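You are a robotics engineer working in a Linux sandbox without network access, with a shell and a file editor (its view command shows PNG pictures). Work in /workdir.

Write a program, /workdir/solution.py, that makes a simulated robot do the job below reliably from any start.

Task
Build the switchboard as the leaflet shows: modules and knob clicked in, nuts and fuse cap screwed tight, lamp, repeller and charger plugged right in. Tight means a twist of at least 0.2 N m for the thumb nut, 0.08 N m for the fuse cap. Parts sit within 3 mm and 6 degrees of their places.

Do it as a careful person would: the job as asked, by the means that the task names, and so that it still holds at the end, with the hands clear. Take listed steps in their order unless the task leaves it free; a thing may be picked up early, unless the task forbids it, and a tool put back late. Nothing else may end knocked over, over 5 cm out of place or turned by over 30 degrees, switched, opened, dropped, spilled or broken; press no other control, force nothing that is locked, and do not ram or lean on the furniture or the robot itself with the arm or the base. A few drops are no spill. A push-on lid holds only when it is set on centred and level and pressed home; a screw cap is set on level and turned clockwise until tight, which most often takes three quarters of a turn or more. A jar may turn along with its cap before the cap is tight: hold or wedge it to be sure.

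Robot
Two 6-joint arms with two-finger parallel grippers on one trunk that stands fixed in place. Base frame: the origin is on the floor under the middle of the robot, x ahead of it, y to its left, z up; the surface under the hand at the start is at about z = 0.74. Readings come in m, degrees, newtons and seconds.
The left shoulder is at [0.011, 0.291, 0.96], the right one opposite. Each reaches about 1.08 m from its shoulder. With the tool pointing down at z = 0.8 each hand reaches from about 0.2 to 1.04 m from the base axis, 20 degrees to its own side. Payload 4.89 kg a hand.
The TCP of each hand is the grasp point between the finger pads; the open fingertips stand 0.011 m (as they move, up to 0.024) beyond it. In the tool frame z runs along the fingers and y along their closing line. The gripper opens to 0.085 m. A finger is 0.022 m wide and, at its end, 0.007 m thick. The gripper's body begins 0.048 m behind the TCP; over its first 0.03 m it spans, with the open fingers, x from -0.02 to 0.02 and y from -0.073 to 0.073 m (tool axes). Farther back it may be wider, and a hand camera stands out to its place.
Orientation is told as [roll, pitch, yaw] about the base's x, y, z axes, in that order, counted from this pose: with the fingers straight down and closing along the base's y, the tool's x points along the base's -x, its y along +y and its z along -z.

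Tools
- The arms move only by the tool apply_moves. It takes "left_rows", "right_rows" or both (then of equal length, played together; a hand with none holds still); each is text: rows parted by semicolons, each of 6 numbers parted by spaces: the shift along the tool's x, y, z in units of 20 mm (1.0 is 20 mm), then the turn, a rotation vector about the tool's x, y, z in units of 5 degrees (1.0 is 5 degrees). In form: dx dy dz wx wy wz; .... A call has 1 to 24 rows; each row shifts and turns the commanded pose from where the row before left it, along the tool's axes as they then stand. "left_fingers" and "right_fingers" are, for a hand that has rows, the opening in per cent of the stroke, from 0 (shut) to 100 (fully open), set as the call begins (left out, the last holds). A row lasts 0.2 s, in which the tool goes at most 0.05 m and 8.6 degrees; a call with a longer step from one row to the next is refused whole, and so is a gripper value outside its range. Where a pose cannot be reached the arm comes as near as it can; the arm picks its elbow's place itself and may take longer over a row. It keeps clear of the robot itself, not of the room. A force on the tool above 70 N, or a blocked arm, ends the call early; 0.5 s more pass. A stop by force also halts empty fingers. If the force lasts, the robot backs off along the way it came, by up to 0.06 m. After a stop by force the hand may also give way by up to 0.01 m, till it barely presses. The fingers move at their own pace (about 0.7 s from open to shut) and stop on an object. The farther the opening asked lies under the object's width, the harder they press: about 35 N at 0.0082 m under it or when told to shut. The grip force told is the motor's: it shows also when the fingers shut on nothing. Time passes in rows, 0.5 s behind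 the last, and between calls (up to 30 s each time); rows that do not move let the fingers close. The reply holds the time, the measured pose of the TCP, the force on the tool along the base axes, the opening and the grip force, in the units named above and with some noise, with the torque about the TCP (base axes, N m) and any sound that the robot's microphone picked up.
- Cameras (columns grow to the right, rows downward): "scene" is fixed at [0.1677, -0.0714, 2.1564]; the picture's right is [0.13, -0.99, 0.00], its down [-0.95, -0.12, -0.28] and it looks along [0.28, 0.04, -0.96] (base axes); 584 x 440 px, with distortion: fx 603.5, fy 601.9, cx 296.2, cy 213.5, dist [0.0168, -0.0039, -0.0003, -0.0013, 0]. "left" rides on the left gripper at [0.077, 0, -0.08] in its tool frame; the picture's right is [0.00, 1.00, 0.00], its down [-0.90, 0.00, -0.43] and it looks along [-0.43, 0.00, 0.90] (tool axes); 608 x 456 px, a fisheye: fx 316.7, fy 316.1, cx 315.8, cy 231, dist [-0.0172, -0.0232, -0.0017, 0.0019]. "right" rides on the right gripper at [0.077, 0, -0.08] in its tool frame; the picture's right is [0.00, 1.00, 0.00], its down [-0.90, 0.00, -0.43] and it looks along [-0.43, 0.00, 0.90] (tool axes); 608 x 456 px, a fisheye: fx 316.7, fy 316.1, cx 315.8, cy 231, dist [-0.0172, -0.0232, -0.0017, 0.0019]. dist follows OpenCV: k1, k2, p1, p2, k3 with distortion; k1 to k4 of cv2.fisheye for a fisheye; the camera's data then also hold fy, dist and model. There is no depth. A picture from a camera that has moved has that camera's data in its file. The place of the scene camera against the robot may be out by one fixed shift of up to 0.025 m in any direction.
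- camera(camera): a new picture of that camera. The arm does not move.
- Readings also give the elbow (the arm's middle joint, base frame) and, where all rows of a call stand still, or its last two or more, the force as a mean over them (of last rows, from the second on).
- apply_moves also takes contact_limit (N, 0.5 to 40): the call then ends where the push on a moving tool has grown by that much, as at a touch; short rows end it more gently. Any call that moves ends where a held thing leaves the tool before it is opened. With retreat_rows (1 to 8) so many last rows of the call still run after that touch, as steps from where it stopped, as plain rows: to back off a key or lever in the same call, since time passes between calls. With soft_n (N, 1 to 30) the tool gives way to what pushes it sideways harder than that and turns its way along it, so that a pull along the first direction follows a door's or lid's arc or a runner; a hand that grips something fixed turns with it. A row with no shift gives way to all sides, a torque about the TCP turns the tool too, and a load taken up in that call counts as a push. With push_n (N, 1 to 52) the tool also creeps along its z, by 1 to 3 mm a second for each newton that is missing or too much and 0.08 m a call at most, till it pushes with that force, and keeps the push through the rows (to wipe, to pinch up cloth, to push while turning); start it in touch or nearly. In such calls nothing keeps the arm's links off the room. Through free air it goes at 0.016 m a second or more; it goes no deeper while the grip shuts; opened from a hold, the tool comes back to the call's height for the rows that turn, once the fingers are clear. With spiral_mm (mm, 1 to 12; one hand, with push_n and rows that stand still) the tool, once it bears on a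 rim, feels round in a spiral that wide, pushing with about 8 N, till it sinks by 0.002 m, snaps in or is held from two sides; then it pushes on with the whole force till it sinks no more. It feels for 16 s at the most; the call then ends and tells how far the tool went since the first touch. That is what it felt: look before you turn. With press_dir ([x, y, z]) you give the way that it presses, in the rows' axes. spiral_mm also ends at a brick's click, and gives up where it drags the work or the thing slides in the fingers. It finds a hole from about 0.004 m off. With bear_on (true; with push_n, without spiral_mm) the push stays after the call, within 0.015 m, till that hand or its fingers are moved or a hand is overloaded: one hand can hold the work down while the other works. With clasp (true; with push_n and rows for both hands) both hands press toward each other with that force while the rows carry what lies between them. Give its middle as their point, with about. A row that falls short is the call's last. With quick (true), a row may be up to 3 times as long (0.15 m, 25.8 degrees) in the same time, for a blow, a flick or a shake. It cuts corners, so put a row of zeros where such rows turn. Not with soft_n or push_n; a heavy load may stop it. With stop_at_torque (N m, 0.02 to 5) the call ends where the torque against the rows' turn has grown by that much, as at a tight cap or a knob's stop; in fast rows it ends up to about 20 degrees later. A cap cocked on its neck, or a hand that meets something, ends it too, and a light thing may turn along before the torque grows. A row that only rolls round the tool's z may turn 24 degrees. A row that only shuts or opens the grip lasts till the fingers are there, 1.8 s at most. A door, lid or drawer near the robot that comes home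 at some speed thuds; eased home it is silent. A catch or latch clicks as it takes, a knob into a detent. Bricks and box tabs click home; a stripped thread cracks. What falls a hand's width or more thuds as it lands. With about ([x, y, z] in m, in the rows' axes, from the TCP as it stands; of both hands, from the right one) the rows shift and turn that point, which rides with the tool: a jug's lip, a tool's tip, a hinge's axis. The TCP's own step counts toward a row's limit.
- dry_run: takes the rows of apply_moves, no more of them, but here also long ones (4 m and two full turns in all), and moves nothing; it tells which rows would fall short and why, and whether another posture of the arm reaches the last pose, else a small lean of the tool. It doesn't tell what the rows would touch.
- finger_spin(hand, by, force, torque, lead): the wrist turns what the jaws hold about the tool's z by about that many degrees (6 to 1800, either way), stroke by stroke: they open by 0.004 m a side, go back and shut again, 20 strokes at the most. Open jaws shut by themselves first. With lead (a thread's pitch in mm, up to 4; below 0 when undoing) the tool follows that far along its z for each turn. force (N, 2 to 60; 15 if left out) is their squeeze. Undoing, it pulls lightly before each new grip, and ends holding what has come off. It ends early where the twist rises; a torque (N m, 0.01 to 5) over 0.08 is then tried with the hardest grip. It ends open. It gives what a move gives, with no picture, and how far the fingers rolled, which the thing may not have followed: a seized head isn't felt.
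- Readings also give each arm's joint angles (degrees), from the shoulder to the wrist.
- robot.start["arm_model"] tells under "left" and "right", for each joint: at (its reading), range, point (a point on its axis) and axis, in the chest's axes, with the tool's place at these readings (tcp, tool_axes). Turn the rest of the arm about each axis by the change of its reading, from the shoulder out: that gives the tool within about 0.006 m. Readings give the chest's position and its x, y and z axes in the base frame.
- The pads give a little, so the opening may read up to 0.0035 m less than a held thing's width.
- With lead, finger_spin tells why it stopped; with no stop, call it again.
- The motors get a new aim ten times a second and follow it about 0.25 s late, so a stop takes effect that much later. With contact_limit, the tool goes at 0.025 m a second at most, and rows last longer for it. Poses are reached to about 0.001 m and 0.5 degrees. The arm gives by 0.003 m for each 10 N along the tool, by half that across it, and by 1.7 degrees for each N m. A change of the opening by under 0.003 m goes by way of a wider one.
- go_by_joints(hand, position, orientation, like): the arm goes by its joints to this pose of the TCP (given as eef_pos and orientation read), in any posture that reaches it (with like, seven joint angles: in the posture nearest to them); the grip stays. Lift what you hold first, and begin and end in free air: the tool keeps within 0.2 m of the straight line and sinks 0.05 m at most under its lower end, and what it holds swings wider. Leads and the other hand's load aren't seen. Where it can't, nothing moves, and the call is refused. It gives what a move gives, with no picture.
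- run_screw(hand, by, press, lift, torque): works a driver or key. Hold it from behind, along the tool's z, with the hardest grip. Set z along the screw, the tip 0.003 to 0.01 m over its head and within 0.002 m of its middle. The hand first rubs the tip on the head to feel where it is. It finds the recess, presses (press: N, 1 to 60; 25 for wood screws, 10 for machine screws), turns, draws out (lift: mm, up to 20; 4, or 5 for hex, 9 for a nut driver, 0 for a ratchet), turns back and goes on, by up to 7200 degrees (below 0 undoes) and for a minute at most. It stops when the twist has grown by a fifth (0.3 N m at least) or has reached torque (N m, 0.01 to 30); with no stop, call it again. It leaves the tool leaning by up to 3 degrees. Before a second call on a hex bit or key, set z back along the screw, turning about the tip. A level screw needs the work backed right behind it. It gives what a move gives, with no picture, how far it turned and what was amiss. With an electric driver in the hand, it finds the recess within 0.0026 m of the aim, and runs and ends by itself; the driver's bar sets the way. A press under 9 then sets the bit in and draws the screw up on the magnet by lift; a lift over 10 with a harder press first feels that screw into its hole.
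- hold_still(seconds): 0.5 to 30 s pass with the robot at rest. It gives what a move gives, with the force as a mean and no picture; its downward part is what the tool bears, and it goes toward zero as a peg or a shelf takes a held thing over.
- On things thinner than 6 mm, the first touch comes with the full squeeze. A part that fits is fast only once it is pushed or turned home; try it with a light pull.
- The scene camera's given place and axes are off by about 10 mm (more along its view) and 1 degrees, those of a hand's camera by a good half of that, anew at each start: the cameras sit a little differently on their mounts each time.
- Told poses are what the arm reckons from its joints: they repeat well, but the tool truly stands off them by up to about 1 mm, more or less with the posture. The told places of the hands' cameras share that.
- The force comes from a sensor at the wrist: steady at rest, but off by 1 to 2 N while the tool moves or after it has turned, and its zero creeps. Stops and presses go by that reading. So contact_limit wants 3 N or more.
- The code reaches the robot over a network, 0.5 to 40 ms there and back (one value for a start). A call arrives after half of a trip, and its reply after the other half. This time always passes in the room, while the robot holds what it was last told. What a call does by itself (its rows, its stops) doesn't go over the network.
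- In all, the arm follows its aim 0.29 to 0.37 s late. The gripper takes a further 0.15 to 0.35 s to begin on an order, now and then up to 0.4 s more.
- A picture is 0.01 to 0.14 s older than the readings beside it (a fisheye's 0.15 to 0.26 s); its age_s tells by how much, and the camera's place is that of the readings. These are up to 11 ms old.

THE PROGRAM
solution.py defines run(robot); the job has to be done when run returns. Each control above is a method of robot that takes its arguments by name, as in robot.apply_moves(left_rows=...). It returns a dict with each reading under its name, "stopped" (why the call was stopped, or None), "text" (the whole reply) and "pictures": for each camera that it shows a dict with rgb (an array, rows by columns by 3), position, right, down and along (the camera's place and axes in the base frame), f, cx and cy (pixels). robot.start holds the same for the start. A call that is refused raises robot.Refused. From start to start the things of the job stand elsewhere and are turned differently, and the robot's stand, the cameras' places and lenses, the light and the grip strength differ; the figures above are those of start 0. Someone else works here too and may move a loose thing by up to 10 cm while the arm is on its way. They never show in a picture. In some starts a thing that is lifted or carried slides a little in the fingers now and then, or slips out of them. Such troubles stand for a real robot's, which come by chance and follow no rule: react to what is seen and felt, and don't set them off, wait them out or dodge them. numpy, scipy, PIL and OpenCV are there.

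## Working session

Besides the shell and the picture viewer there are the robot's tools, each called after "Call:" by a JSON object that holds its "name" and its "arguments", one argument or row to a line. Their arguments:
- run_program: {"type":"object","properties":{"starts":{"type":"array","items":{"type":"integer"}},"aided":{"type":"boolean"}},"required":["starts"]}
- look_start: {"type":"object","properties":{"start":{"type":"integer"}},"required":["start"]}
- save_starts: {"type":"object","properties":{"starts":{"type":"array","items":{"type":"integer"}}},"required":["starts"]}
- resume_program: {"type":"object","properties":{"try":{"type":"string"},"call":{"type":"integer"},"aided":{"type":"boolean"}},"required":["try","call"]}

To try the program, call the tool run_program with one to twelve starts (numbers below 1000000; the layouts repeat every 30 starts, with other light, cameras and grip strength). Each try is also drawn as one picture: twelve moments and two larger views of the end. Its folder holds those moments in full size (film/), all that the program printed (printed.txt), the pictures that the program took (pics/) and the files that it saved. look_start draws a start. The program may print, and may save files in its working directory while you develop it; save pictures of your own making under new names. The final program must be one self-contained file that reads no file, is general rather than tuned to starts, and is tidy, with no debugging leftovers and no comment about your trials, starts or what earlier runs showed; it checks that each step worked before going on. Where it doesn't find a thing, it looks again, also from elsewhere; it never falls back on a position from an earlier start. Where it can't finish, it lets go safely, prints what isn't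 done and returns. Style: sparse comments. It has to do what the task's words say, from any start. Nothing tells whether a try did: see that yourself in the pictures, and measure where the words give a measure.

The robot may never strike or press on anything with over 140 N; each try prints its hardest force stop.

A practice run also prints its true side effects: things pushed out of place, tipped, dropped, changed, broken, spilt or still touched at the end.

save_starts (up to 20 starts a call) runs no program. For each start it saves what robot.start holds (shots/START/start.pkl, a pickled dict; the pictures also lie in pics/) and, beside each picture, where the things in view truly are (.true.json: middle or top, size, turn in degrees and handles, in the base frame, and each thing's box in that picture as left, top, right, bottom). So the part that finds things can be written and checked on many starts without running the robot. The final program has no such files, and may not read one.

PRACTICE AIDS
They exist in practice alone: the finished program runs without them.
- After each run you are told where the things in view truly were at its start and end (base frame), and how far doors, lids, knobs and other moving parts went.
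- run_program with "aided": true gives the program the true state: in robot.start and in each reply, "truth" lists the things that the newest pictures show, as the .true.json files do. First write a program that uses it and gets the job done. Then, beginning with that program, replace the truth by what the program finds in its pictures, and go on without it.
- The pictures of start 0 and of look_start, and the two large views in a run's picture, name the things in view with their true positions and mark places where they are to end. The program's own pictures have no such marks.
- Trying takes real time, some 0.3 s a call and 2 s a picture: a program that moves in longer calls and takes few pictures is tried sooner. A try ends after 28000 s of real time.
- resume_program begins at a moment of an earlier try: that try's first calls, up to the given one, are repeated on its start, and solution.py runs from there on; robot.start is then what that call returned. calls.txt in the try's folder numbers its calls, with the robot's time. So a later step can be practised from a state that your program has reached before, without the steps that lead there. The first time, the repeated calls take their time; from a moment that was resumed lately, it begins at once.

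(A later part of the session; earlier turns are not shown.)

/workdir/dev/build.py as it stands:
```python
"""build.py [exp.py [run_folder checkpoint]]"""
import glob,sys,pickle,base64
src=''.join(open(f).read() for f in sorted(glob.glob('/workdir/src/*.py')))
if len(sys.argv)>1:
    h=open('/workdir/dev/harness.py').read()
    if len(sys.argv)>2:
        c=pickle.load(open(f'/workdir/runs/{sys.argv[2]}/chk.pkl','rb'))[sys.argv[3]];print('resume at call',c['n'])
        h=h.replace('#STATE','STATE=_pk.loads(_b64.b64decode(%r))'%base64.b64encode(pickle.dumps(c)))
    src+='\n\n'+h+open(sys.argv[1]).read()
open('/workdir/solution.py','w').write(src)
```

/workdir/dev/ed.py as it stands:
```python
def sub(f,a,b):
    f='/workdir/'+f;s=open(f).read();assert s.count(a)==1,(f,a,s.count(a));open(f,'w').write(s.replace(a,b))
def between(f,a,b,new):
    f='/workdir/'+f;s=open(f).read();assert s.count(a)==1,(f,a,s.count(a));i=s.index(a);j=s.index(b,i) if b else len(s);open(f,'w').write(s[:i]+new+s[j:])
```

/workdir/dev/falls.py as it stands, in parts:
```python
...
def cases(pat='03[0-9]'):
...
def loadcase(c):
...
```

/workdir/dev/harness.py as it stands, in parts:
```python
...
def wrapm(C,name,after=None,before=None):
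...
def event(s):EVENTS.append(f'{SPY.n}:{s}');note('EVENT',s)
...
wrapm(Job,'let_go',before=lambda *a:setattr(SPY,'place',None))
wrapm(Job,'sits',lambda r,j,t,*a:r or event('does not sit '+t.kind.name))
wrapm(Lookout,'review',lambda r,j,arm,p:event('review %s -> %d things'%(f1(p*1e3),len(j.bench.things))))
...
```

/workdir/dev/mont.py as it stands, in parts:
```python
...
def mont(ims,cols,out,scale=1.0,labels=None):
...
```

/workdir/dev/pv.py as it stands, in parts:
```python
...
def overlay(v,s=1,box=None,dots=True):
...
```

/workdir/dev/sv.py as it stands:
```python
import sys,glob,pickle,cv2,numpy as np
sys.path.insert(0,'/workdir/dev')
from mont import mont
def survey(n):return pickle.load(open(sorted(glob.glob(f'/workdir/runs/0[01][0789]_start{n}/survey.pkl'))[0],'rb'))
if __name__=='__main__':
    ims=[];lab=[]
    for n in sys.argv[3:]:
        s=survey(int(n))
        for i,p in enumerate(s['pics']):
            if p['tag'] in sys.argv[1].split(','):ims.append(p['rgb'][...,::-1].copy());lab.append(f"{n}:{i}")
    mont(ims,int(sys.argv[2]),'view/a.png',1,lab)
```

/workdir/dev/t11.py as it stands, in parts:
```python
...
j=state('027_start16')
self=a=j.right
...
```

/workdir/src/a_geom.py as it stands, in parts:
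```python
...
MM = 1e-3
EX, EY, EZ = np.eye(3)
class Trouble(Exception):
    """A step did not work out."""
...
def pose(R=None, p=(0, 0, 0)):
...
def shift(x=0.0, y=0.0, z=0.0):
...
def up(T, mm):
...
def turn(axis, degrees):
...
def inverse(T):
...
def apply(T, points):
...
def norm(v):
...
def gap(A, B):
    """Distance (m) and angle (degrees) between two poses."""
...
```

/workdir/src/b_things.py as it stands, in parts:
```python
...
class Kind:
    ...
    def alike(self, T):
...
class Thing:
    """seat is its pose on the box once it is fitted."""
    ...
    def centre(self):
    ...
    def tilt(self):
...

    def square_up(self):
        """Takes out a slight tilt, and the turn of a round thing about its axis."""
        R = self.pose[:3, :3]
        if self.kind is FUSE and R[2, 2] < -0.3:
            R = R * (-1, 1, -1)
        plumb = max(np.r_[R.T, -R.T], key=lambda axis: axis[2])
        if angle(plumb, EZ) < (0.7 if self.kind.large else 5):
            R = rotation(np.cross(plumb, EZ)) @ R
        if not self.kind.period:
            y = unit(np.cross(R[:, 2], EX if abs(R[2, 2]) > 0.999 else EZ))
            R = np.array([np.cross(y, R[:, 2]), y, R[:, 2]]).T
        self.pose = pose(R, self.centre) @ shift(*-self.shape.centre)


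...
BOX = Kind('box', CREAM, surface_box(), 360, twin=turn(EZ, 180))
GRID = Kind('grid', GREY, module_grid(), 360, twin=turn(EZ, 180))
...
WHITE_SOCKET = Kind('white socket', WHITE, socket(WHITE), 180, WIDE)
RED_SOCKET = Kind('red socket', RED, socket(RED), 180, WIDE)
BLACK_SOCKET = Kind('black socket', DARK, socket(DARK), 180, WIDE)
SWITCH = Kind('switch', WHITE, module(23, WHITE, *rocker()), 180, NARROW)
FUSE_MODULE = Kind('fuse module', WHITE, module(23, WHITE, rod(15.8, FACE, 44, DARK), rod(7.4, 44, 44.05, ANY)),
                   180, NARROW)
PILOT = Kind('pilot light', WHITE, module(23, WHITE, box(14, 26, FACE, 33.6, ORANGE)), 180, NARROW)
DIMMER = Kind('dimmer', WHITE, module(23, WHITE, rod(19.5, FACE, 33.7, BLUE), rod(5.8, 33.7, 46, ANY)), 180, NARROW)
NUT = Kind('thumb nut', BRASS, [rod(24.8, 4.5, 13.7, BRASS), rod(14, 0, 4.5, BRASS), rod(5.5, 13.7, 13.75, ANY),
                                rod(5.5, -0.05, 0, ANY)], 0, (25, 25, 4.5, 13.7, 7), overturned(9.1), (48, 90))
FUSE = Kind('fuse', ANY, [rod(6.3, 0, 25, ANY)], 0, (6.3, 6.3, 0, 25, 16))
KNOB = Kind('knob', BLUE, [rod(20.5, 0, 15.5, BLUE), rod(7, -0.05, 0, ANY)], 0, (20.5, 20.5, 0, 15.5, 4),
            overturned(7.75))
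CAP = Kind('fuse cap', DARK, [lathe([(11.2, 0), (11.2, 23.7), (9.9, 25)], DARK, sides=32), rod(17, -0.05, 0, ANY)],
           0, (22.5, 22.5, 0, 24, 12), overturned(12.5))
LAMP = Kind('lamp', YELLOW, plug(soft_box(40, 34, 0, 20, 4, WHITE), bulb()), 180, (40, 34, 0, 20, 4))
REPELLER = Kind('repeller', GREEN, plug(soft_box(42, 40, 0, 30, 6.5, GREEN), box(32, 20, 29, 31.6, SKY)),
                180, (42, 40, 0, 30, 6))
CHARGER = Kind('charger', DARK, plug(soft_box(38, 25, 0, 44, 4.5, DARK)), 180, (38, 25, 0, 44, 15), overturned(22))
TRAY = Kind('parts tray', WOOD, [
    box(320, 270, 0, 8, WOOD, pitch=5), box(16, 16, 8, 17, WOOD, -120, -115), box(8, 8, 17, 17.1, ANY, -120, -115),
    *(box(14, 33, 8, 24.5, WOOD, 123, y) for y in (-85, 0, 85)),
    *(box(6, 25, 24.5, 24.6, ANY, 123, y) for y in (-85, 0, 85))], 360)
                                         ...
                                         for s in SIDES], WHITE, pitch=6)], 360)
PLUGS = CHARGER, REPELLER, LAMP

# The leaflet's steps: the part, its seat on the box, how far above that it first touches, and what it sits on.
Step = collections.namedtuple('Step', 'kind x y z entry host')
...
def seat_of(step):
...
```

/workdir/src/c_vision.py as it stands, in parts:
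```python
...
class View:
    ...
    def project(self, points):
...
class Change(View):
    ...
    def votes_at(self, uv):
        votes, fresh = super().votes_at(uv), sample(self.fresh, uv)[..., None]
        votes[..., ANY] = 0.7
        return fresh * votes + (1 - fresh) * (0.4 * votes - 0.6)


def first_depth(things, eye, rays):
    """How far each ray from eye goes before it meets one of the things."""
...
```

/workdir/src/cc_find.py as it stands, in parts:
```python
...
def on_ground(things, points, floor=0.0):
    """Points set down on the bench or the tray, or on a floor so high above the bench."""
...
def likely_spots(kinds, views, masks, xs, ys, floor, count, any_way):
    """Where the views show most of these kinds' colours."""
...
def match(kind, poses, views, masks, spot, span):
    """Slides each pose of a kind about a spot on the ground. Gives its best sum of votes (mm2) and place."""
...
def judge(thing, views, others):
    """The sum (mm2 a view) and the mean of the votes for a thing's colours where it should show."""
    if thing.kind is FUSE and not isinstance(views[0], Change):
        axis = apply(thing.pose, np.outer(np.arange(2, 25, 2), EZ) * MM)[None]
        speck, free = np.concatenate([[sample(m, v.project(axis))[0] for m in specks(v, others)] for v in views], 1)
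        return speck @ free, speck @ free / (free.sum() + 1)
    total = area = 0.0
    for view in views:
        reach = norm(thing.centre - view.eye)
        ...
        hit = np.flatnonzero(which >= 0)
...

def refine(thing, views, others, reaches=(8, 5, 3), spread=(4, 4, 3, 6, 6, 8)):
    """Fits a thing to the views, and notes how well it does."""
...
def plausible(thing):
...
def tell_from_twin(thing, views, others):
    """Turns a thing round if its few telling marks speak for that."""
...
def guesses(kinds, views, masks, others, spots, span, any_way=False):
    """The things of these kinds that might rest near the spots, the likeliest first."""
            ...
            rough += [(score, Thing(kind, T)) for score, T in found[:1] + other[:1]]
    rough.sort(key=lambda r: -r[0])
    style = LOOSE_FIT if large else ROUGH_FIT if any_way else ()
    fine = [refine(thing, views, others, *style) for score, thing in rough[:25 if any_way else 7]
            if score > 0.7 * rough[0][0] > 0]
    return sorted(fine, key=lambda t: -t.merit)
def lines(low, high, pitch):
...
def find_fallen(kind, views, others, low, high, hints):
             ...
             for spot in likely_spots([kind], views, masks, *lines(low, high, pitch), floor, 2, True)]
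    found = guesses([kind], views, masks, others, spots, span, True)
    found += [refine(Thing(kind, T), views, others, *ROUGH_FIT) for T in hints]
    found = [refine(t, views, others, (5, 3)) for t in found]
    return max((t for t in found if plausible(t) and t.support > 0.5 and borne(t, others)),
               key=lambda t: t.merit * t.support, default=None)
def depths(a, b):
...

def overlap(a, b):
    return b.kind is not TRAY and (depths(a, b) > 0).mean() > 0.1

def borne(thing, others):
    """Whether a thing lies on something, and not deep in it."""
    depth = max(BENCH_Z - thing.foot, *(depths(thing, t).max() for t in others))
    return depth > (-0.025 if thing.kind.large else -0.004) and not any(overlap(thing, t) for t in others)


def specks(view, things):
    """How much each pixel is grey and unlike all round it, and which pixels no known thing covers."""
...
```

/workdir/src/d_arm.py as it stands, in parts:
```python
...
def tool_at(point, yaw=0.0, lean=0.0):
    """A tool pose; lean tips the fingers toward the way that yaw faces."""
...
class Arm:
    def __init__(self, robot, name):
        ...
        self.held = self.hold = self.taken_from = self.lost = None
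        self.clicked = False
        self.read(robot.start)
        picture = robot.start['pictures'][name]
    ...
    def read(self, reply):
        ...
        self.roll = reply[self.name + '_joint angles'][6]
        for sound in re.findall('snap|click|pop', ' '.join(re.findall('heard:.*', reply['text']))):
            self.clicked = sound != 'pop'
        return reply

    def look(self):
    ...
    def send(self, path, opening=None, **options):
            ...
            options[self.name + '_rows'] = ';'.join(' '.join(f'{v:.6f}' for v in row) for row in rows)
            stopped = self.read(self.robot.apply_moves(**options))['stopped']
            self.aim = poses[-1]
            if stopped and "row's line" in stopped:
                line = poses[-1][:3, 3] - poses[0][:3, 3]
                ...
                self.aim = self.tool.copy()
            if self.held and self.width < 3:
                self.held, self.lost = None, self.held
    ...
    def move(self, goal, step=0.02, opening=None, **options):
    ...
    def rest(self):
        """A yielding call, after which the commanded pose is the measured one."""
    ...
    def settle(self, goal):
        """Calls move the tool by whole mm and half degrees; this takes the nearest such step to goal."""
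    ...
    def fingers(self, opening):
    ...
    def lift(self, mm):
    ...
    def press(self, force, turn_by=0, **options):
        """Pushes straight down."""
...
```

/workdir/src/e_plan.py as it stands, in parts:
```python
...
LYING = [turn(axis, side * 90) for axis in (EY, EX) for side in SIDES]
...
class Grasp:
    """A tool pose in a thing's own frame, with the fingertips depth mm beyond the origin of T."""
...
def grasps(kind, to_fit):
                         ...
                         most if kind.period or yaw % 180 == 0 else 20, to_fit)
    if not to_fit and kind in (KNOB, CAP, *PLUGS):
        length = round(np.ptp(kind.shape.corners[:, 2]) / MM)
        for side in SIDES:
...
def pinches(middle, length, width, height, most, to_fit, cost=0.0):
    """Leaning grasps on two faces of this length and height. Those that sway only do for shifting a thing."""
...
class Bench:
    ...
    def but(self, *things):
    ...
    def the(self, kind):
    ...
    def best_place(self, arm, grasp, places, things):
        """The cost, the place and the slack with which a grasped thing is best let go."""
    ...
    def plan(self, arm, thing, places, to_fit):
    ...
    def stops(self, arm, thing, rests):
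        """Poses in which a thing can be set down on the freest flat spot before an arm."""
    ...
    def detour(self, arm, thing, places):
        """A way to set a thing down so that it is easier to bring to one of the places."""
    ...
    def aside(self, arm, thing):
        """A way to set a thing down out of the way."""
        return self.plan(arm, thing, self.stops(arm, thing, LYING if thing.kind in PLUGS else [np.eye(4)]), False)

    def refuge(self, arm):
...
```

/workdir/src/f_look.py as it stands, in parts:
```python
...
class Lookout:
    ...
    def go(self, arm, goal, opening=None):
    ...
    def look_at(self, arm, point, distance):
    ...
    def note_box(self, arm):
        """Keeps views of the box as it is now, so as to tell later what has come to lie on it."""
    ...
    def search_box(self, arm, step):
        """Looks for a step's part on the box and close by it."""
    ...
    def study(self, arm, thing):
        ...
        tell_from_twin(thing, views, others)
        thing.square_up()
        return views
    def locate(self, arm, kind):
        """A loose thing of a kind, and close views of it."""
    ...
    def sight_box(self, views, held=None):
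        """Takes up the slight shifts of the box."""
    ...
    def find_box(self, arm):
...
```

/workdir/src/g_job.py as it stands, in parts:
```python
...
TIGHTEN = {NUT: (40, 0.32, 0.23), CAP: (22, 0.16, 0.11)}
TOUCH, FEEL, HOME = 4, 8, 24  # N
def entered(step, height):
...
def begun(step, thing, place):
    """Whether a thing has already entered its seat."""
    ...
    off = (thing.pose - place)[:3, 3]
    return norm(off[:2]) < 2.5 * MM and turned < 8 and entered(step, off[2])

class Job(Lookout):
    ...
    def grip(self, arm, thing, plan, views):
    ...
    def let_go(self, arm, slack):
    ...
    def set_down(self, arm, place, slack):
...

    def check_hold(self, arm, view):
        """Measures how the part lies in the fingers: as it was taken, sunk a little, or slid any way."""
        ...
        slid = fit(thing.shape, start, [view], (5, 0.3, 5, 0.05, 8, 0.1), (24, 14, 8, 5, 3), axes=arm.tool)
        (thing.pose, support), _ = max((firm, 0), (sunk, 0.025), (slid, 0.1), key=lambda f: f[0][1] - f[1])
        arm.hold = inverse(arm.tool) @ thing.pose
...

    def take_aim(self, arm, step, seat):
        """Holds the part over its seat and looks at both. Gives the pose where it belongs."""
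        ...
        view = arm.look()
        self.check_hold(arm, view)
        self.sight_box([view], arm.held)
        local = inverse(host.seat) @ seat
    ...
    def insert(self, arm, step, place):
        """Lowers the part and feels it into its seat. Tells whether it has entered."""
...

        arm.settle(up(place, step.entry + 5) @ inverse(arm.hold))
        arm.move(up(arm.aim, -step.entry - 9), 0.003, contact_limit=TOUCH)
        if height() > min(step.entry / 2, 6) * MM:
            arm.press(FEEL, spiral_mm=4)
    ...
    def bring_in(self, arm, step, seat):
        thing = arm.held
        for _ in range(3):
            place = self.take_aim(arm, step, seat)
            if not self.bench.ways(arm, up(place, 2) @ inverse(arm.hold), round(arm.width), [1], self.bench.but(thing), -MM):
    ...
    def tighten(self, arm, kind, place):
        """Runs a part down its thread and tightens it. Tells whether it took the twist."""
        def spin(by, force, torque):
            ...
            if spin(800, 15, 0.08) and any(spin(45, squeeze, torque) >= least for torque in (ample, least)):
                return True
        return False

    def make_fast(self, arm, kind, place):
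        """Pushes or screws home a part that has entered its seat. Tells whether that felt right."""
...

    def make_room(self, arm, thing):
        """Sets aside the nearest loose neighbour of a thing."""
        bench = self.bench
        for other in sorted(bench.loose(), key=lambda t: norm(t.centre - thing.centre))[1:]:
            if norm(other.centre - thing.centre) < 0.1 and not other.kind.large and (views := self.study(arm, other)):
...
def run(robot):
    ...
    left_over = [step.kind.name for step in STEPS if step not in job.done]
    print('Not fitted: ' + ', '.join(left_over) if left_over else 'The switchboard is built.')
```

```bash
cd /workdir && cp -r src bak/src031 && cat > /tmp/e.py <<'E'
import sys;sys.path.insert(0,'/workdir/dev')
from ed import *
sub('src/d_arm.py',"""        for sound in re.findall('snap|click|pop', ' '.join(re.findall('heard:.*', reply['text']))):
            self.clicked = sound != 'pop'
""","""        for sound in re.findall('snap|click|pop', ' '.join(re.findall('heard:.*', reply['text']))):
            self.clicks += -1 if sound == 'pop' else 1
            self.clicked |= sound != 'pop'
""")
sub('src/d_arm.py',"        self.clicked = False\n","        self.clicks, self.clicked = 0, False\n")
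sub('src/d_arm.py',"""            stopped = self.read(self.robot.apply_moves(**options))['stopped']
            self.aim = poses[-1]
            if stopped and "row's line" in stopped:""","""            stopped = self.read(self.robot.apply_moves(**options))['stopped'] or ''
            self.aim = poses[-1]
            if "row's line" in stopped:""")
sub('src/d_arm.py',"if self.held and self.width < 3:","if self.held and (self.width < 3 or 'left the tool' in stopped):")
sub('src/b_things.py',"PLUGS = CHARGER, REPELLER, LAMP\n","""PLUGS = CHARGER, REPELLER, LAMP
CLICKING = WHITE_SOCKET, RED_SOCKET, BLACK_SOCKET, SWITCH, FUSE_MODULE, PILOT, DIMMER, KNOB, *PLUGS
""")
sub('src/b_things.py','''    def square_up(self):
        """Takes out a slight tilt, and the turn of a round thing about its axis."""''','''    def square_up(self, beside):
        """Takes out a slight tilt. A round thing gets a level y axis; if it stands, that of the thing beside it."""''')
sub('src/b_things.py',"EX if abs(R[2, 2]) > 0.999 else EZ","beside.pose[:3, 0] if abs(R[2, 2]) > 0.999 else EZ")
sub('src/f_look.py',"thing.square_up()","thing.square_up(self.bench.the(BOX))")
sub('src/g_job.py',"thing.square_up()","thing.square_up(self.bench.the(BOX))")
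sub('src/e_plan.py',"""    if not to_fit and kind in (KNOB, CAP, *PLUGS):
""","""    if not to_fit and kind in (NUT, KNOB, CAP):
        for yaw in range(0, 360, 30):
            found += pinches(middle @ turn(EX, 180) @ turn(EZ, yaw), 0, size_x, z1 - z0, 20, False)
    if not to_fit and kind in (KNOB, CAP, *PLUGS):
""")
sub('src/e_plan.py','''        """A way to set a thing down out of the way."""
        return self.plan(arm, thing, self.stops(arm, thing, LYING if thing.kind in PLUGS else [np.eye(4)]), False)
''','''        """A way to set a thing down where there is room, if need be any way up."""
        for rests in LYING if thing.kind in PLUGS else [np.eye(4)], [*LYING, turn(EX, 180)]:
            if plan := self.plan(arm, thing, self.stops(arm, thing, rests), False):
                return plan
''')
sub('src/cc_find.py',"return speck @ free, speck @ free / (free.sum() + 1)","return speck @ free + 0.6, (speck @ free + 0.6) / (free.sum() + 1)")
sub('src/cc_find.py',"""def overlap(a, b):
    return b.kind is not TRAY and (depths(a, b) > 0).mean() > 0.1""","""def overlap(a, b, deeper=0.0):
    return b.kind is not TRAY and (depths(a, b) > deeper).mean() > 0.1""")
sub('src/cc_find.py',"not any(overlap(thing, t) for t in others)\n\n\ndef specks","not any(overlap(thing, t, 2 * MM) for t in others)\n\n\ndef specks")

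G='src/g_job.py'
sub(G,"    return norm(off[:2]) < 2.5 * MM and turned < 8 and entered(step, off[2])","    return norm(off[:2]) < 2.5 * MM and turned < 8 and entered(step, off[2]) and off[2] < 8 * MM")
sub(G,"def check_hold(self, arm, view):","def check_hold(self, arm, view, trust):")
sub(G,"(sunk, 0.025), (slid, 0.1), key","(sunk, 0.025), (slid, trust), key")
sub(G,"def take_aim(self, arm, step, seat):","def take_aim(self, arm, step, seat, trust):")
sub(G,"self.check_hold(arm, view)\n","self.check_hold(arm, view, trust)\n")
sub(G,"""        arm.settle(up(place, step.entry + 5) @ inverse(arm.hold))
""","""        arm.settle(up(place, step.entry + 5) @ inverse(arm.hold))
        arm.clicked = False
""")
sub(G,"""        for _ in range(3):
            place = self.take_aim(arm, step, seat)""","""        for trust in (0.1 if step.kind.large else 0.2, 0.1, 0.1):
            place = self.take_aim(arm, step, seat, trust)""")
between(G,"    def make_fast(self","    def make_room(self",'''    def prod(self, arm, thing):
        """Presses on top of a part with the shut fingertips, if they can get at it."""
        tips = Grasp(tool_at(thing.shape.corners[:, 2].max() * EZ), 0, 0, 0)
        turns = [thing.pose @ turn(EZ, yaw) for yaw in range(0, 360, 90)]
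        _, place, slack = self.bench.best_place(arm, tips, turns, self.bench.but(thing))
        if slack:
            arm.fingers(0)
            self.go(arm, up(place @ tips.pose, 25))
            arm.move(up(arm.aim, -30), 0.003, contact_limit=TOUCH)
            if gap(arm.tool, place @ tips.pose)[0] < 12 * MM:
                arm.press(HOME + 4)
            arm.lift(40)

    def clicks_owed(self, *parts):
        """How many catches, of the fitted parts and these, have not been heard to take, or have let go since."""
        return sum(t.kind in CLICKING for t in (*parts, *self.done.values())) - self.left.clicks - self.right.clicks

    def press_home(self, arm, thing):
        """Presses a part, then those round it, while clicks are owed. Tells whether the part itself is fast."""
        def loose():
            return thing.kind in CLICKING and not arm.clicked and self.clicks_owed(thing) > 0

        for part in sorted((thing, *self.done.values()), key=lambda t: norm(t.centre - thing.centre)):
            if part.kind in (*CLICKING, CAP) and self.clicks_owed(thing) > (part is not thing and loose()):
                self.prod(arm, part)
        return not loose()

    def sits(self, thing, seat, views):
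        """Whether the views show a thing right down in its seat."""
        self.sight_box(views, thing)
        due, others = Thing(thing.kind, self.bench.the(BOX).pose @ seat), self.bench.but(thing)
        seen = refine(copy.copy(due), views, others, (12, 8, 5, 3), (0.05, 0.05, 1, 1, 1, 1))
        if thing.kind is GRID:
            tell_from_twin(seen, views, others)
        off = (seen.centre - due.centre) / MM
        return seen.support > 0.3 and off[2] < 2.2 and norm(off) < 4 and gap(seen.pose, due.pose)[1] < 5

    def accept(self, arm, step, thing, seat):
        """Counts a step as done if its part is heard and seen to be home."""
        view = arm.look()
        if self.press_home(arm, thing) and (self.sits(thing, seat, [view])
                                            or self.sits(thing, seat, self.look_at(arm, thing.centre, 0.22))):
            thing.pose, thing.seat, self.done[step] = self.bench.the(BOX).pose @ seat, seat, thing
        return step in self.done

    def fit_in(self, arm, step, plan):
        thing, case = arm.held, self.bench.the(BOX)
        seat = min(step.kind.alike(seat_of(step)), key=lambda T: gap(case.pose @ T, plan.place)[1])
        on_thread = step.kind in TIGHTEN and begun(step, thing, case.pose @ seat)
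        if not on_thread:
            self.bring_in(arm, step, seat)
        if step.kind in TIGHTEN:
            if not on_thread or (thing.pose - case.pose @ seat)[2, 3] > 3 * MM:
                arm.press(FEEL)
                arm.press(5, turn_by=min(120, 165 - arm.roll))
                arm.rest()
            thing.pose = case.pose @ seat
            self.tighten(arm, step.kind, thing.pose)
        elif step.kind is not FUSE:
            arm.press(FEEL if step.kind.large else HOME)
        thing.pose = case.pose @ seat
        self.let_go(arm, plan.leaving_slack if arm.held else 0)
        if not self.accept(arm, step, thing, seat):
            raise Trouble(f'the {thing.kind.name} is not home in its seat')

    def attempt(self, arm, step):
        bench, case = self.bench, self.bench.the(BOX)
        if self.box_in_doubt:
            self.find_box(arm)
        if self.noted:
            self.search_box(arm, step)
        else:
            self.note_box(arm)
        thing, views = self.locate(arm, step.kind)
        places = step.kind.alike(case.pose @ seat_of(step))
        if entered_seats := [s for s in step.kind.alike(seat_of(step)) if begun(step, thing, case.pose @ s)]:
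            if step.kind not in TIGHTEN and self.accept(arm, step, thing, entered_seats[0]):
                return
            places = [thing.pose]
        if plan := bench.plan(arm, thing, places, True):
            self.grip(arm, thing, plan, views)
            self.fit_in(arm, step, plan)
        elif plan := not (entered_seats or step.kind.large) and bench.detour(arm, thing, places):
            self.grip(arm, thing, plan, views)
            self.set_down(arm, plan.place, plan.leaving_slack)
        else:
            bench.things.append(bench.things.pop(bench.things.index(thing)))
            self.make_room(arm, thing)

''')
sub(G,'''        """Runs a part down its thread and tightens it. Tells whether it took the twist."""''','''        """Runs a part down its thread and tightens it."""''')
sub(G,"""                return True
        return False

    def prod""","""                return
        raise Trouble(f'the {kind.name} does not come tight')

    def prod""")
sub(G,'''        """Sets aside the nearest loose neighbour of a thing."""
        bench = self.bench
        for other in sorted(bench.loose(), key=lambda t: norm(t.centre - thing.centre))[1:]:''','''        """Sets aside the nearest loose neighbour of a thing, or else the thing itself."""
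        bench = self.bench
        for other in sorted(bench.loose(), key=lambda t: norm(t.centre - thing.centre))[1:] + [thing]:''')
sub(G,"""    print('Not fitted: ' + ', '.join(left_over) if left_over else 'The switchboard is built.')""",
"""    print('Not fitted: ' + ', '.join(left_over) if left_over else 'All parts are fitted.')
    if job.clicks_owed() > 0:
        print(f'{job.clicks_owed()} of the fitted parts may not be clicked in.')""")
sub('dev/harness.py',"wrapm(Job,'sits',","wrapm(Job,'prod',lambda r,j,arm,t:event('prod %s -> %d'%(t.kind.name,j.left.clicks+j.right.clicks)))\nwrapm(Job,'sits',")
E
python /tmp/e.py && python dev/build.py dev/e0.py && grep -rn "square_up" dev/*.py | cut -c1-150; time python dev/tfall.py 16:701 3:860 56:652 4:608 56:549 6:145
```

```text
dev/dry.py:9:    for t in b.things:t.square_up()
dev/dry.py:31:            go(A,up(p.place@p.grasp.pose,s.entry+7),k.name+' carry');A.held=None;t.pose=p.place;t.square_up()
16:701 fuse cap NONE (array([ 54., -48.,  82.]), 0) None 3s
3:860 charger ? [ 21. -27.  81.  89.  -1.  91.] was [  0.04 173.67] None s0.73 l0.57 5s
4:608 thumb nut BAD d3 tilt 165/180 (array([ 26., -79.,  24.]), 180) s0.76 l0.78 4s
56:652 fuse NONE (array([-48., -34.,  72.]), 90) None 2s
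6:145 white socket BAD d9 tilt 60/79 (array([-47., 206.,  22.]), 79) s0.70 l0.60 4s
1 ok of 6
real	0m18.199s
user	0m28.951s
sys	0m0.522s
```

```bash
cd /workdir && sed -i 's/t.square_up()/t.square_up(b.the(BOX))/' dev/dry.py && cat > dev/t9.py <<'E'
from falls import *
import lib
for name in sys.argv[1:]:
    c=next(c for c in cases('03[0-9]') if f"{c['run'][9:]}:{c['n']}"==name)
    k,V,th,case,P=loadcase(c);low,high=case.centre[:2]-.2,case.centre[:2]+.2
    masks={v:v.free for v in V}
    spots=[on_ground(th,s,f) for f in np.arange(0,.085,.01) for s in likely_spots([k],V,masks,*lines(low,high,.002),f,2,True)]
    print(name,k.name,[tuple((apply(inverse(case.pose),s)*1e3).round().astype(int).tolist()) for s in spots])
    F=guesses([k],V,masks,th,spots,.02,True)
    for t in F[:8]:
        refine(t,V,th,(5,3));print('  ',(apply(inverse(case.pose),t.centre)*1e3).round(),round(t.tilt),'s%.2f l%.2f m%.0f'%(t.support,t.likeness,t.merit),borne(t,th))
E
python dev/t9.py 16:701 56:652 4:608
```

```text
16:701 fuse cap [(55, -37, -1), (54, -39, 9), (52, -41, 19), (50, -43, 29), (54, -42, 39), (68, -43, 49), (41, -54, 49), (66, -45, 59), (35, -52, 59), (68, -43, 69), (32, -56, 69), (74, -44, 79), (28, -59, 79)]
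   [ 44. -46.  66.] 76 s0.57 l0.34 m129 False
   [ 53. -47.  79.] 77 s0.43 l0.33 m120 True
   [ 63. -42.  63.] 83 s0.49 l0.39 m116 False
   [ 65. -42.  65.] 71 s0.40 l0.30 m83 False
   [ 59. -42.  71.] 101 s0.39 l0.33 m103 False
   [ 61. -39.  66.] 34 s0.42 l0.37 m102 False
   [ 63. -40.  62.] 84 s0.49 l0.36 m99 False
   [ 62. -40.  63.] 90 s0.49 l0.37 m103 False
56:652 fuse [(-52, -25, -1), (-33, -42, -1), (-51, -28, 9), (-36, -37, 9), (-45, -31, 19), (-45, -29, 29), (-45, -29, 39), (-52, -44, 49), (-44, -25, 49), (-51, -47, 59), (-55, -19, 59), (-50, -51, 69), (-59, -16, 69), (-51, -55, 79), (-62, -12, 79)]
   [-51. -28.  62.] 146 s0.74 l0.25 m10 False
   [-51. -28.  62.] 34 s0.74 l0.25 m10 False
   [-49. -27.  59.] 32 s0.72 l0.05 m1 False
   [-49. -27.  59.] 148 s0.72 l0.05 m1 False
   [-47. -31.  57.] 45 s0.00 l0.07 m0 False
   [-47. -31.  57.] 135 s0.00 l0.07 m0 False
   [-48. -35.  62.] 90 s0.00 l0.22 m1 False
   [-50. -33.  62.] 90 s0.00 l0.12 m0 False
4:608 thumb nut [(28, -84, -1), (23, -84, 9), (23, -84, 19), (22, -82, 29), (30, -90, 39), (4, -75, 39), (31, -92, 49), (-2, -73, 49), (33, -93, 59), (-9, -72, 59), (32, -93, 69), (-13, -72, 69), (32, -95, 79), (-19, -70, 79)]
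   [ 26. -79.  22.] 15 s0.76 l0.78 m321 True
   [ 26. -79.  22.] 14 s0.75 l0.78 m318 True
   [ 26. -79.  22.] 15 s0.75 l0.78 m319 True
   [ 28. -80.  22.] 32 s0.75 l0.76 m314 False
   [ 27. -79.  25.] 175 s0.72 l0.77 m306 True
   [ 27. -79.  25.] 175 s0.71 l0.77 m303 True
   [ 27. -79.  25.] 175 s0.71 l0.77 m302 True
   [ 27. -80.  21.] 29 s0.65 l0.76 m283 False
```

```bash
cd /workdir && cat > /tmp/e.py <<'E'
import sys;sys.path.insert(0,'/workdir/dev')
from ed import *
F='src/cc_find.py'
sub(F,"""    rough.sort(key=lambda r: -r[0])
""","""    rough.sort(key=lambda r: -r[0])
    if any_way and not large:
        rough = list(itertools.islice((r for r in rough if not any(overlap(r[1], t, 3 * MM) for t in others)), 25))
""")
sub(F,"""    found = guesses([kind], views, masks, others, spots, span, True)
    found +=""","""    spots += [spot + (0.2 - drop) * EZ for spot in spots
              if (drop := first_depth(others, spot + 0.2 * EZ, -EZ[None])[0]) < 1]
    found = guesses([kind], views, masks, others, spots, span, True)
    found +=""")
E
python /tmp/e.py; python dev/t9.py 16:701 56:652 | cut -c1-100; time python dev/tfall.py
```

```text
16:701 fuse cap [(55, -37, -1), (54, -39, 9), (52, -41, 19), (50, -43, 29), (54, -42, 39), (68, -43,
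   [ 54. -49.  82.] 1 s0.64 l0.27 m124 True
   [ 54. -49.  82.] 0 s0.64 l0.27 m123 True
   [ 53. -48.  79.] 82 s0.43 l0.32 m116 True
   [ 54. -48.  80.] 109 s0.47 l0.27 m102 True
   [ 54. -48.  80.] 111 s0.43 l0.27 m95 True
   [ 54. -48.  79.] 102 s0.42 l0.28 m97 True
   [ 54. -48.  80.] 110 s0.45 l0.27 m97 True
   [ 54. -48.  80.] 110 s0.46 l0.27 m100 True
56:652 fuse [(-52, -25, -1), (-33, -42, -1), (-51, -28, 9), (-36, -37, 9), (-45, -31, 19), (-45, -29
   [-51. -28.  62.] 146 s0.74 l0.25 m10 False
   [-51. -28.  62.] 34 s0.74 l0.25 m10 False
   [-51. -25.  62.] 153 s0.79 l0.22 m10 False
   [-51. -25.  62.] 27 s0.79 l0.22 m10 False
   [-46. -38.  65.] 112 s0.67 l0.30 m9 False
   [-46. -38.  65.] 68 s0.67 l0.30 m9 False
11:328 pilot light NONE (array([-141., -275.,   20.]), 87) None 2s
11:533 thumb nut BAD d3 tilt 9/0 (array([-130., -109.,   15.]), 0) s0.87 l0.79 5s
11:596 thumb nut NONE (array([-291., -110.,    7.]), 0) None 4s
11:836 charger ? [ -40. -135.   21.  106.   -0.  169.] was [0.   2.56] None s0.71 l0.88 5s
11:954 repeller ? [ 117. -112.   18.  -38.  -90. -137.] was [0.   0.07] None s0.81 l0.81 6s
11:1027 lamp ? [  2.  28.  93. 101.  -2. 176.] was [0.   0.05] None s0.77 l0.88 11s
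16:545 thumb nut BAD d1 tilt 10/0 (array([90.,  0., 77.]), 0) s0.83 l0.84 5s
16:701 fuse cap NONE (array([ 54., -48.,  82.]), 0) None 5s
3:682 knob NONE None None 3s
3:860 charger ? [ 21. -27.  81.  89.  -2.  91.] was [  0.04 173.24] None s0.73 l0.57 12s
4:608 thumb nut BAD d3 tilt 165/180 (array([ 26., -79.,  24.]), 180) s0.75 l0.78 5s
5:818 knob ? [-12. -33.  72.  -6.   2. 100.] was [ 0.   98.13] None s0.79 l0.74 5s
5:926 charger ? [146. -52.   9.  93.   0.  16.] was [0.   1.18] None s0.79 l0.82 5s
5:1058 lamp ? [-22. 227.  16.  92.   0.  -0.] was [0.   0.15] None s0.68 l0.82 6s
5:983 repeller ? [ 199.   88.   39. -179.   -0.  109.] was [0.   0.14] None s0.85 l0.84 8s
56:255 switch BAD d10 tilt 4/0 (array([ -37., -228.,   26.]), 0) s0.81 l0.80 9s
56:652 fuse NONE (array([-48., -34.,  72.]), 90) None 2s
57:196 switch NONE (array([ -48., -153.,   11.]), 87) None 8s
57:287 switch BAD d5 tilt 177/180 (array([-221.,  -46.,   18.]), 180) s0.84 l0.58 6s
57:494 pilot light NONE (array([ -52., -315.,    9.]), 87) None 2s
57:605 dimmer NONE (array([ -16., -282.,   10.]), 87) None 3s
57:896 knob ? [-185. -153.    7.   -0.   -0.  -89.] was [  0.   122.01] None s0.95 l0.65 3s
6:56 grid NONE (array([-179., -240.,   13.]), 5) None 1s
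57:1041 lamp ? [-26.  27.  97. 180. -78.  19.] was [0.   0.12] None s0.71 l0.84 11s
6:145 white socket BAD d9 tilt 60/79 (array([-47., 206.,  22.]), 79) s0.70 l0.60 7s
44 ok of 69
real	4m50.040s
user	8m59.694s
sys	0m0.870s
```

```bash
cd /workdir && cat > /tmp/e.py <<'E'
import sys;sys.path.insert(0,'/workdir/dev')
from ed import *
sub('src/c_vision.py',"(0.4 * votes - 0.6)","(votes - 1) / 2")
sub('src/cc_find.py',"if plausible(t) and t.support > 0.5 and borne(t, others)","if t.likeness > 0.33 and t.support > 0.55 and borne(t, others)")
E
python /tmp/e.py; cat > dev/t10.py <<'E'
from falls import *
from pv import overlay
c=next(c for c in cases('03[0-9]') if f"{c['run'][9:]}:{c['n']}"=='56:652')
k,V,th,case,P=loadcase(c);ims=[]
for yaw in (75,90,105):
    T=case.pose@shift(-.048,-.034,.0725)@turn(EZ,yaw)@turn(EY,90)@shift(z=-.0125)
    t=refine(Thing(k,T),V,th,(5,3));print('  ',(apply(inverse(case.pose),t.centre)*1e3).round(),round(t.tilt),'s%.2f l%.2f m%.0f'%(t.support,t.likeness,t.merit),borne(t,th))
    if yaw==90:best=t
masks={v:v.free for v in V}
for sp in [(-52,-44),(-44,-25)]:
  for poses in k.tumbles:
    f=max(match(k,poses,V,masks,apply(case.pose,np.r_[sp,69.5]*1e-3),.02),key=lambda f:f[0]);t=Thing(k,f[1]);print(round(f[0]),(apply(inverse(case.pose),t.centre)*1e3).round(),round(t.tilt),end='; ')
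for v in V:
    v.things=[best];v.held=best;u=v.project(best.centre).astype(int);b=(u[0]-40,u[1]-40,u[0]+40,u[1]+40);ims+=[overlay(v,5,b),overlay(v,5,b,False),cv2.resize(np.dstack([v.fresh[b[1]:b[3],b[0]:b[2]]*255]*3).astype(np.uint8),(400,400))]
mont(ims,3,'view/a.png',1)
E
python dev/t10.py
```

```text
   [-47. -35.  70.] 89 s0.73 l0.33 m36 True
   [-48. -35.  73.] 91 s0.68 l0.19 m21 True
   [-47. -33.  68.] 92 s0.66 l0.21 m19 True
34 [-53. -47.  82.] 0; 57 [-47. -34.  72.] 90; 34 [-53. -47.  82.] 180; 46 [-49. -46.  82.] 22; 54 [-49. -42.  80.] 45; 54 [-48. -42.  76.] 68; 54 [-48. -42.  76.] 112; 54 [-49. -42.  80.] 135; 46 [-49. -46.  82.] 158; 27 [-53. -43.  82.] 0; 59 [-48. -36.  72.] 90; 27 [-53. -43.  82.] 180; 49 [-48. -44.  82.] 22; 55 [-49. -42.  80.] 45; 53 [-49. -41.  76.] 68; 53 [-49. -41.  76.] 112; 55 [-49. -42.  80.] 135; 49 [-48. -44.  82.] 158; 
```

View /workdir/view/a.png

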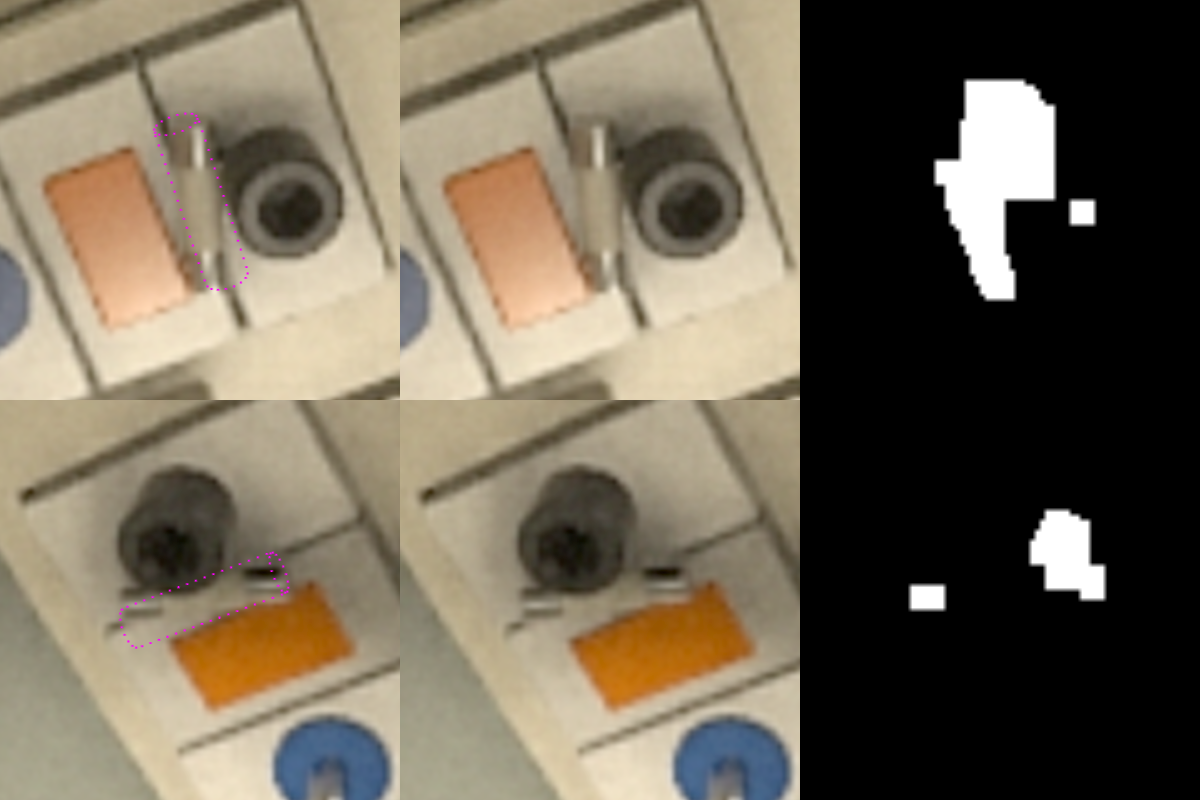

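```bash
cd /workdir && sed -i 's/votes\[\.\.\., ANY\] = 0.7/votes[..., ANY] = 1/' src/c_vision.py && time python dev/tfall.py | grep -v " ? "
```

```text
11:328 pilot light NONE (array([-141., -275.,   20.]), 87) None 2s
11:533 thumb nut BAD d3 tilt 9/0 (array([-130., -109.,   15.]), 0) s0.87 l0.79 4s
11:596 thumb nut NONE (array([-291., -110.,    7.]), 0) None 5s
16:545 thumb nut BAD d1 tilt 10/0 (array([90.,  0., 77.]), 0) s0.83 l0.85 5s
16:701 fuse cap NONE (array([ 54., -48.,  82.]), 0) None 5s
3:682 knob NONE None None 2s
4:608 thumb nut BAD d3 tilt 165/180 (array([ 26., -79.,  24.]), 180) s0.75 l0.79 5s
56:255 switch BAD d10 tilt 4/0 (array([ -37., -228.,   26.]), 0) s0.81 l0.80 9s
56:652 fuse BAD d4 tilt 91/90 (array([-48., -34.,  72.]), 90) s0.74 l0.59 3s
57:196 switch NONE (array([ -48., -153.,   11.]), 87) None 8s
57:494 pilot light NONE (array([ -52., -315.,    9.]), 87) None 2s
57:287 switch BAD d5 tilt 177/180 (array([-221.,  -46.,   18.]), 180) s0.84 l0.58 5s
57:605 dimmer NONE (array([ -16., -282.,   10.]), 87) None 3s
6:56 grid NONE (array([-179., -240.,   13.]), 5) None 1s
6:145 white socket BAD d9 tilt 60/79 (array([-47., 206.,  22.]), 79) s0.70 l0.60 6s
44 ok of 69
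real	4m28.191s
user	8m36.252s
sys	0m0.795s
```

```bash
cd /workdir && cat > /tmp/e.py <<'E'
import sys;sys.path.insert(0,'/workdir/dev')
from ed import *
sub('src/b_things.py',"(0.7 if self.kind.large else 5)","(0.7 if self.kind.large else 5 if self.kind.period else 11)")
E
python /tmp/e.py; cat > dev/e7.py <<'E'
# prod test: in about half of the starts every part is prodded once
STRICT=True
def _after(r,j,arm,step,thing,seat):
    if r and int(j.robot.start['pictures']['scene']['rgb'].sum())%2 and thing.kind in(*CLICKING,CAP):j.prod(arm,thing)
wrapm(Job,'accept',_after)
E
python dev/build.py dev/e7.py
```

```text
(no output)
```

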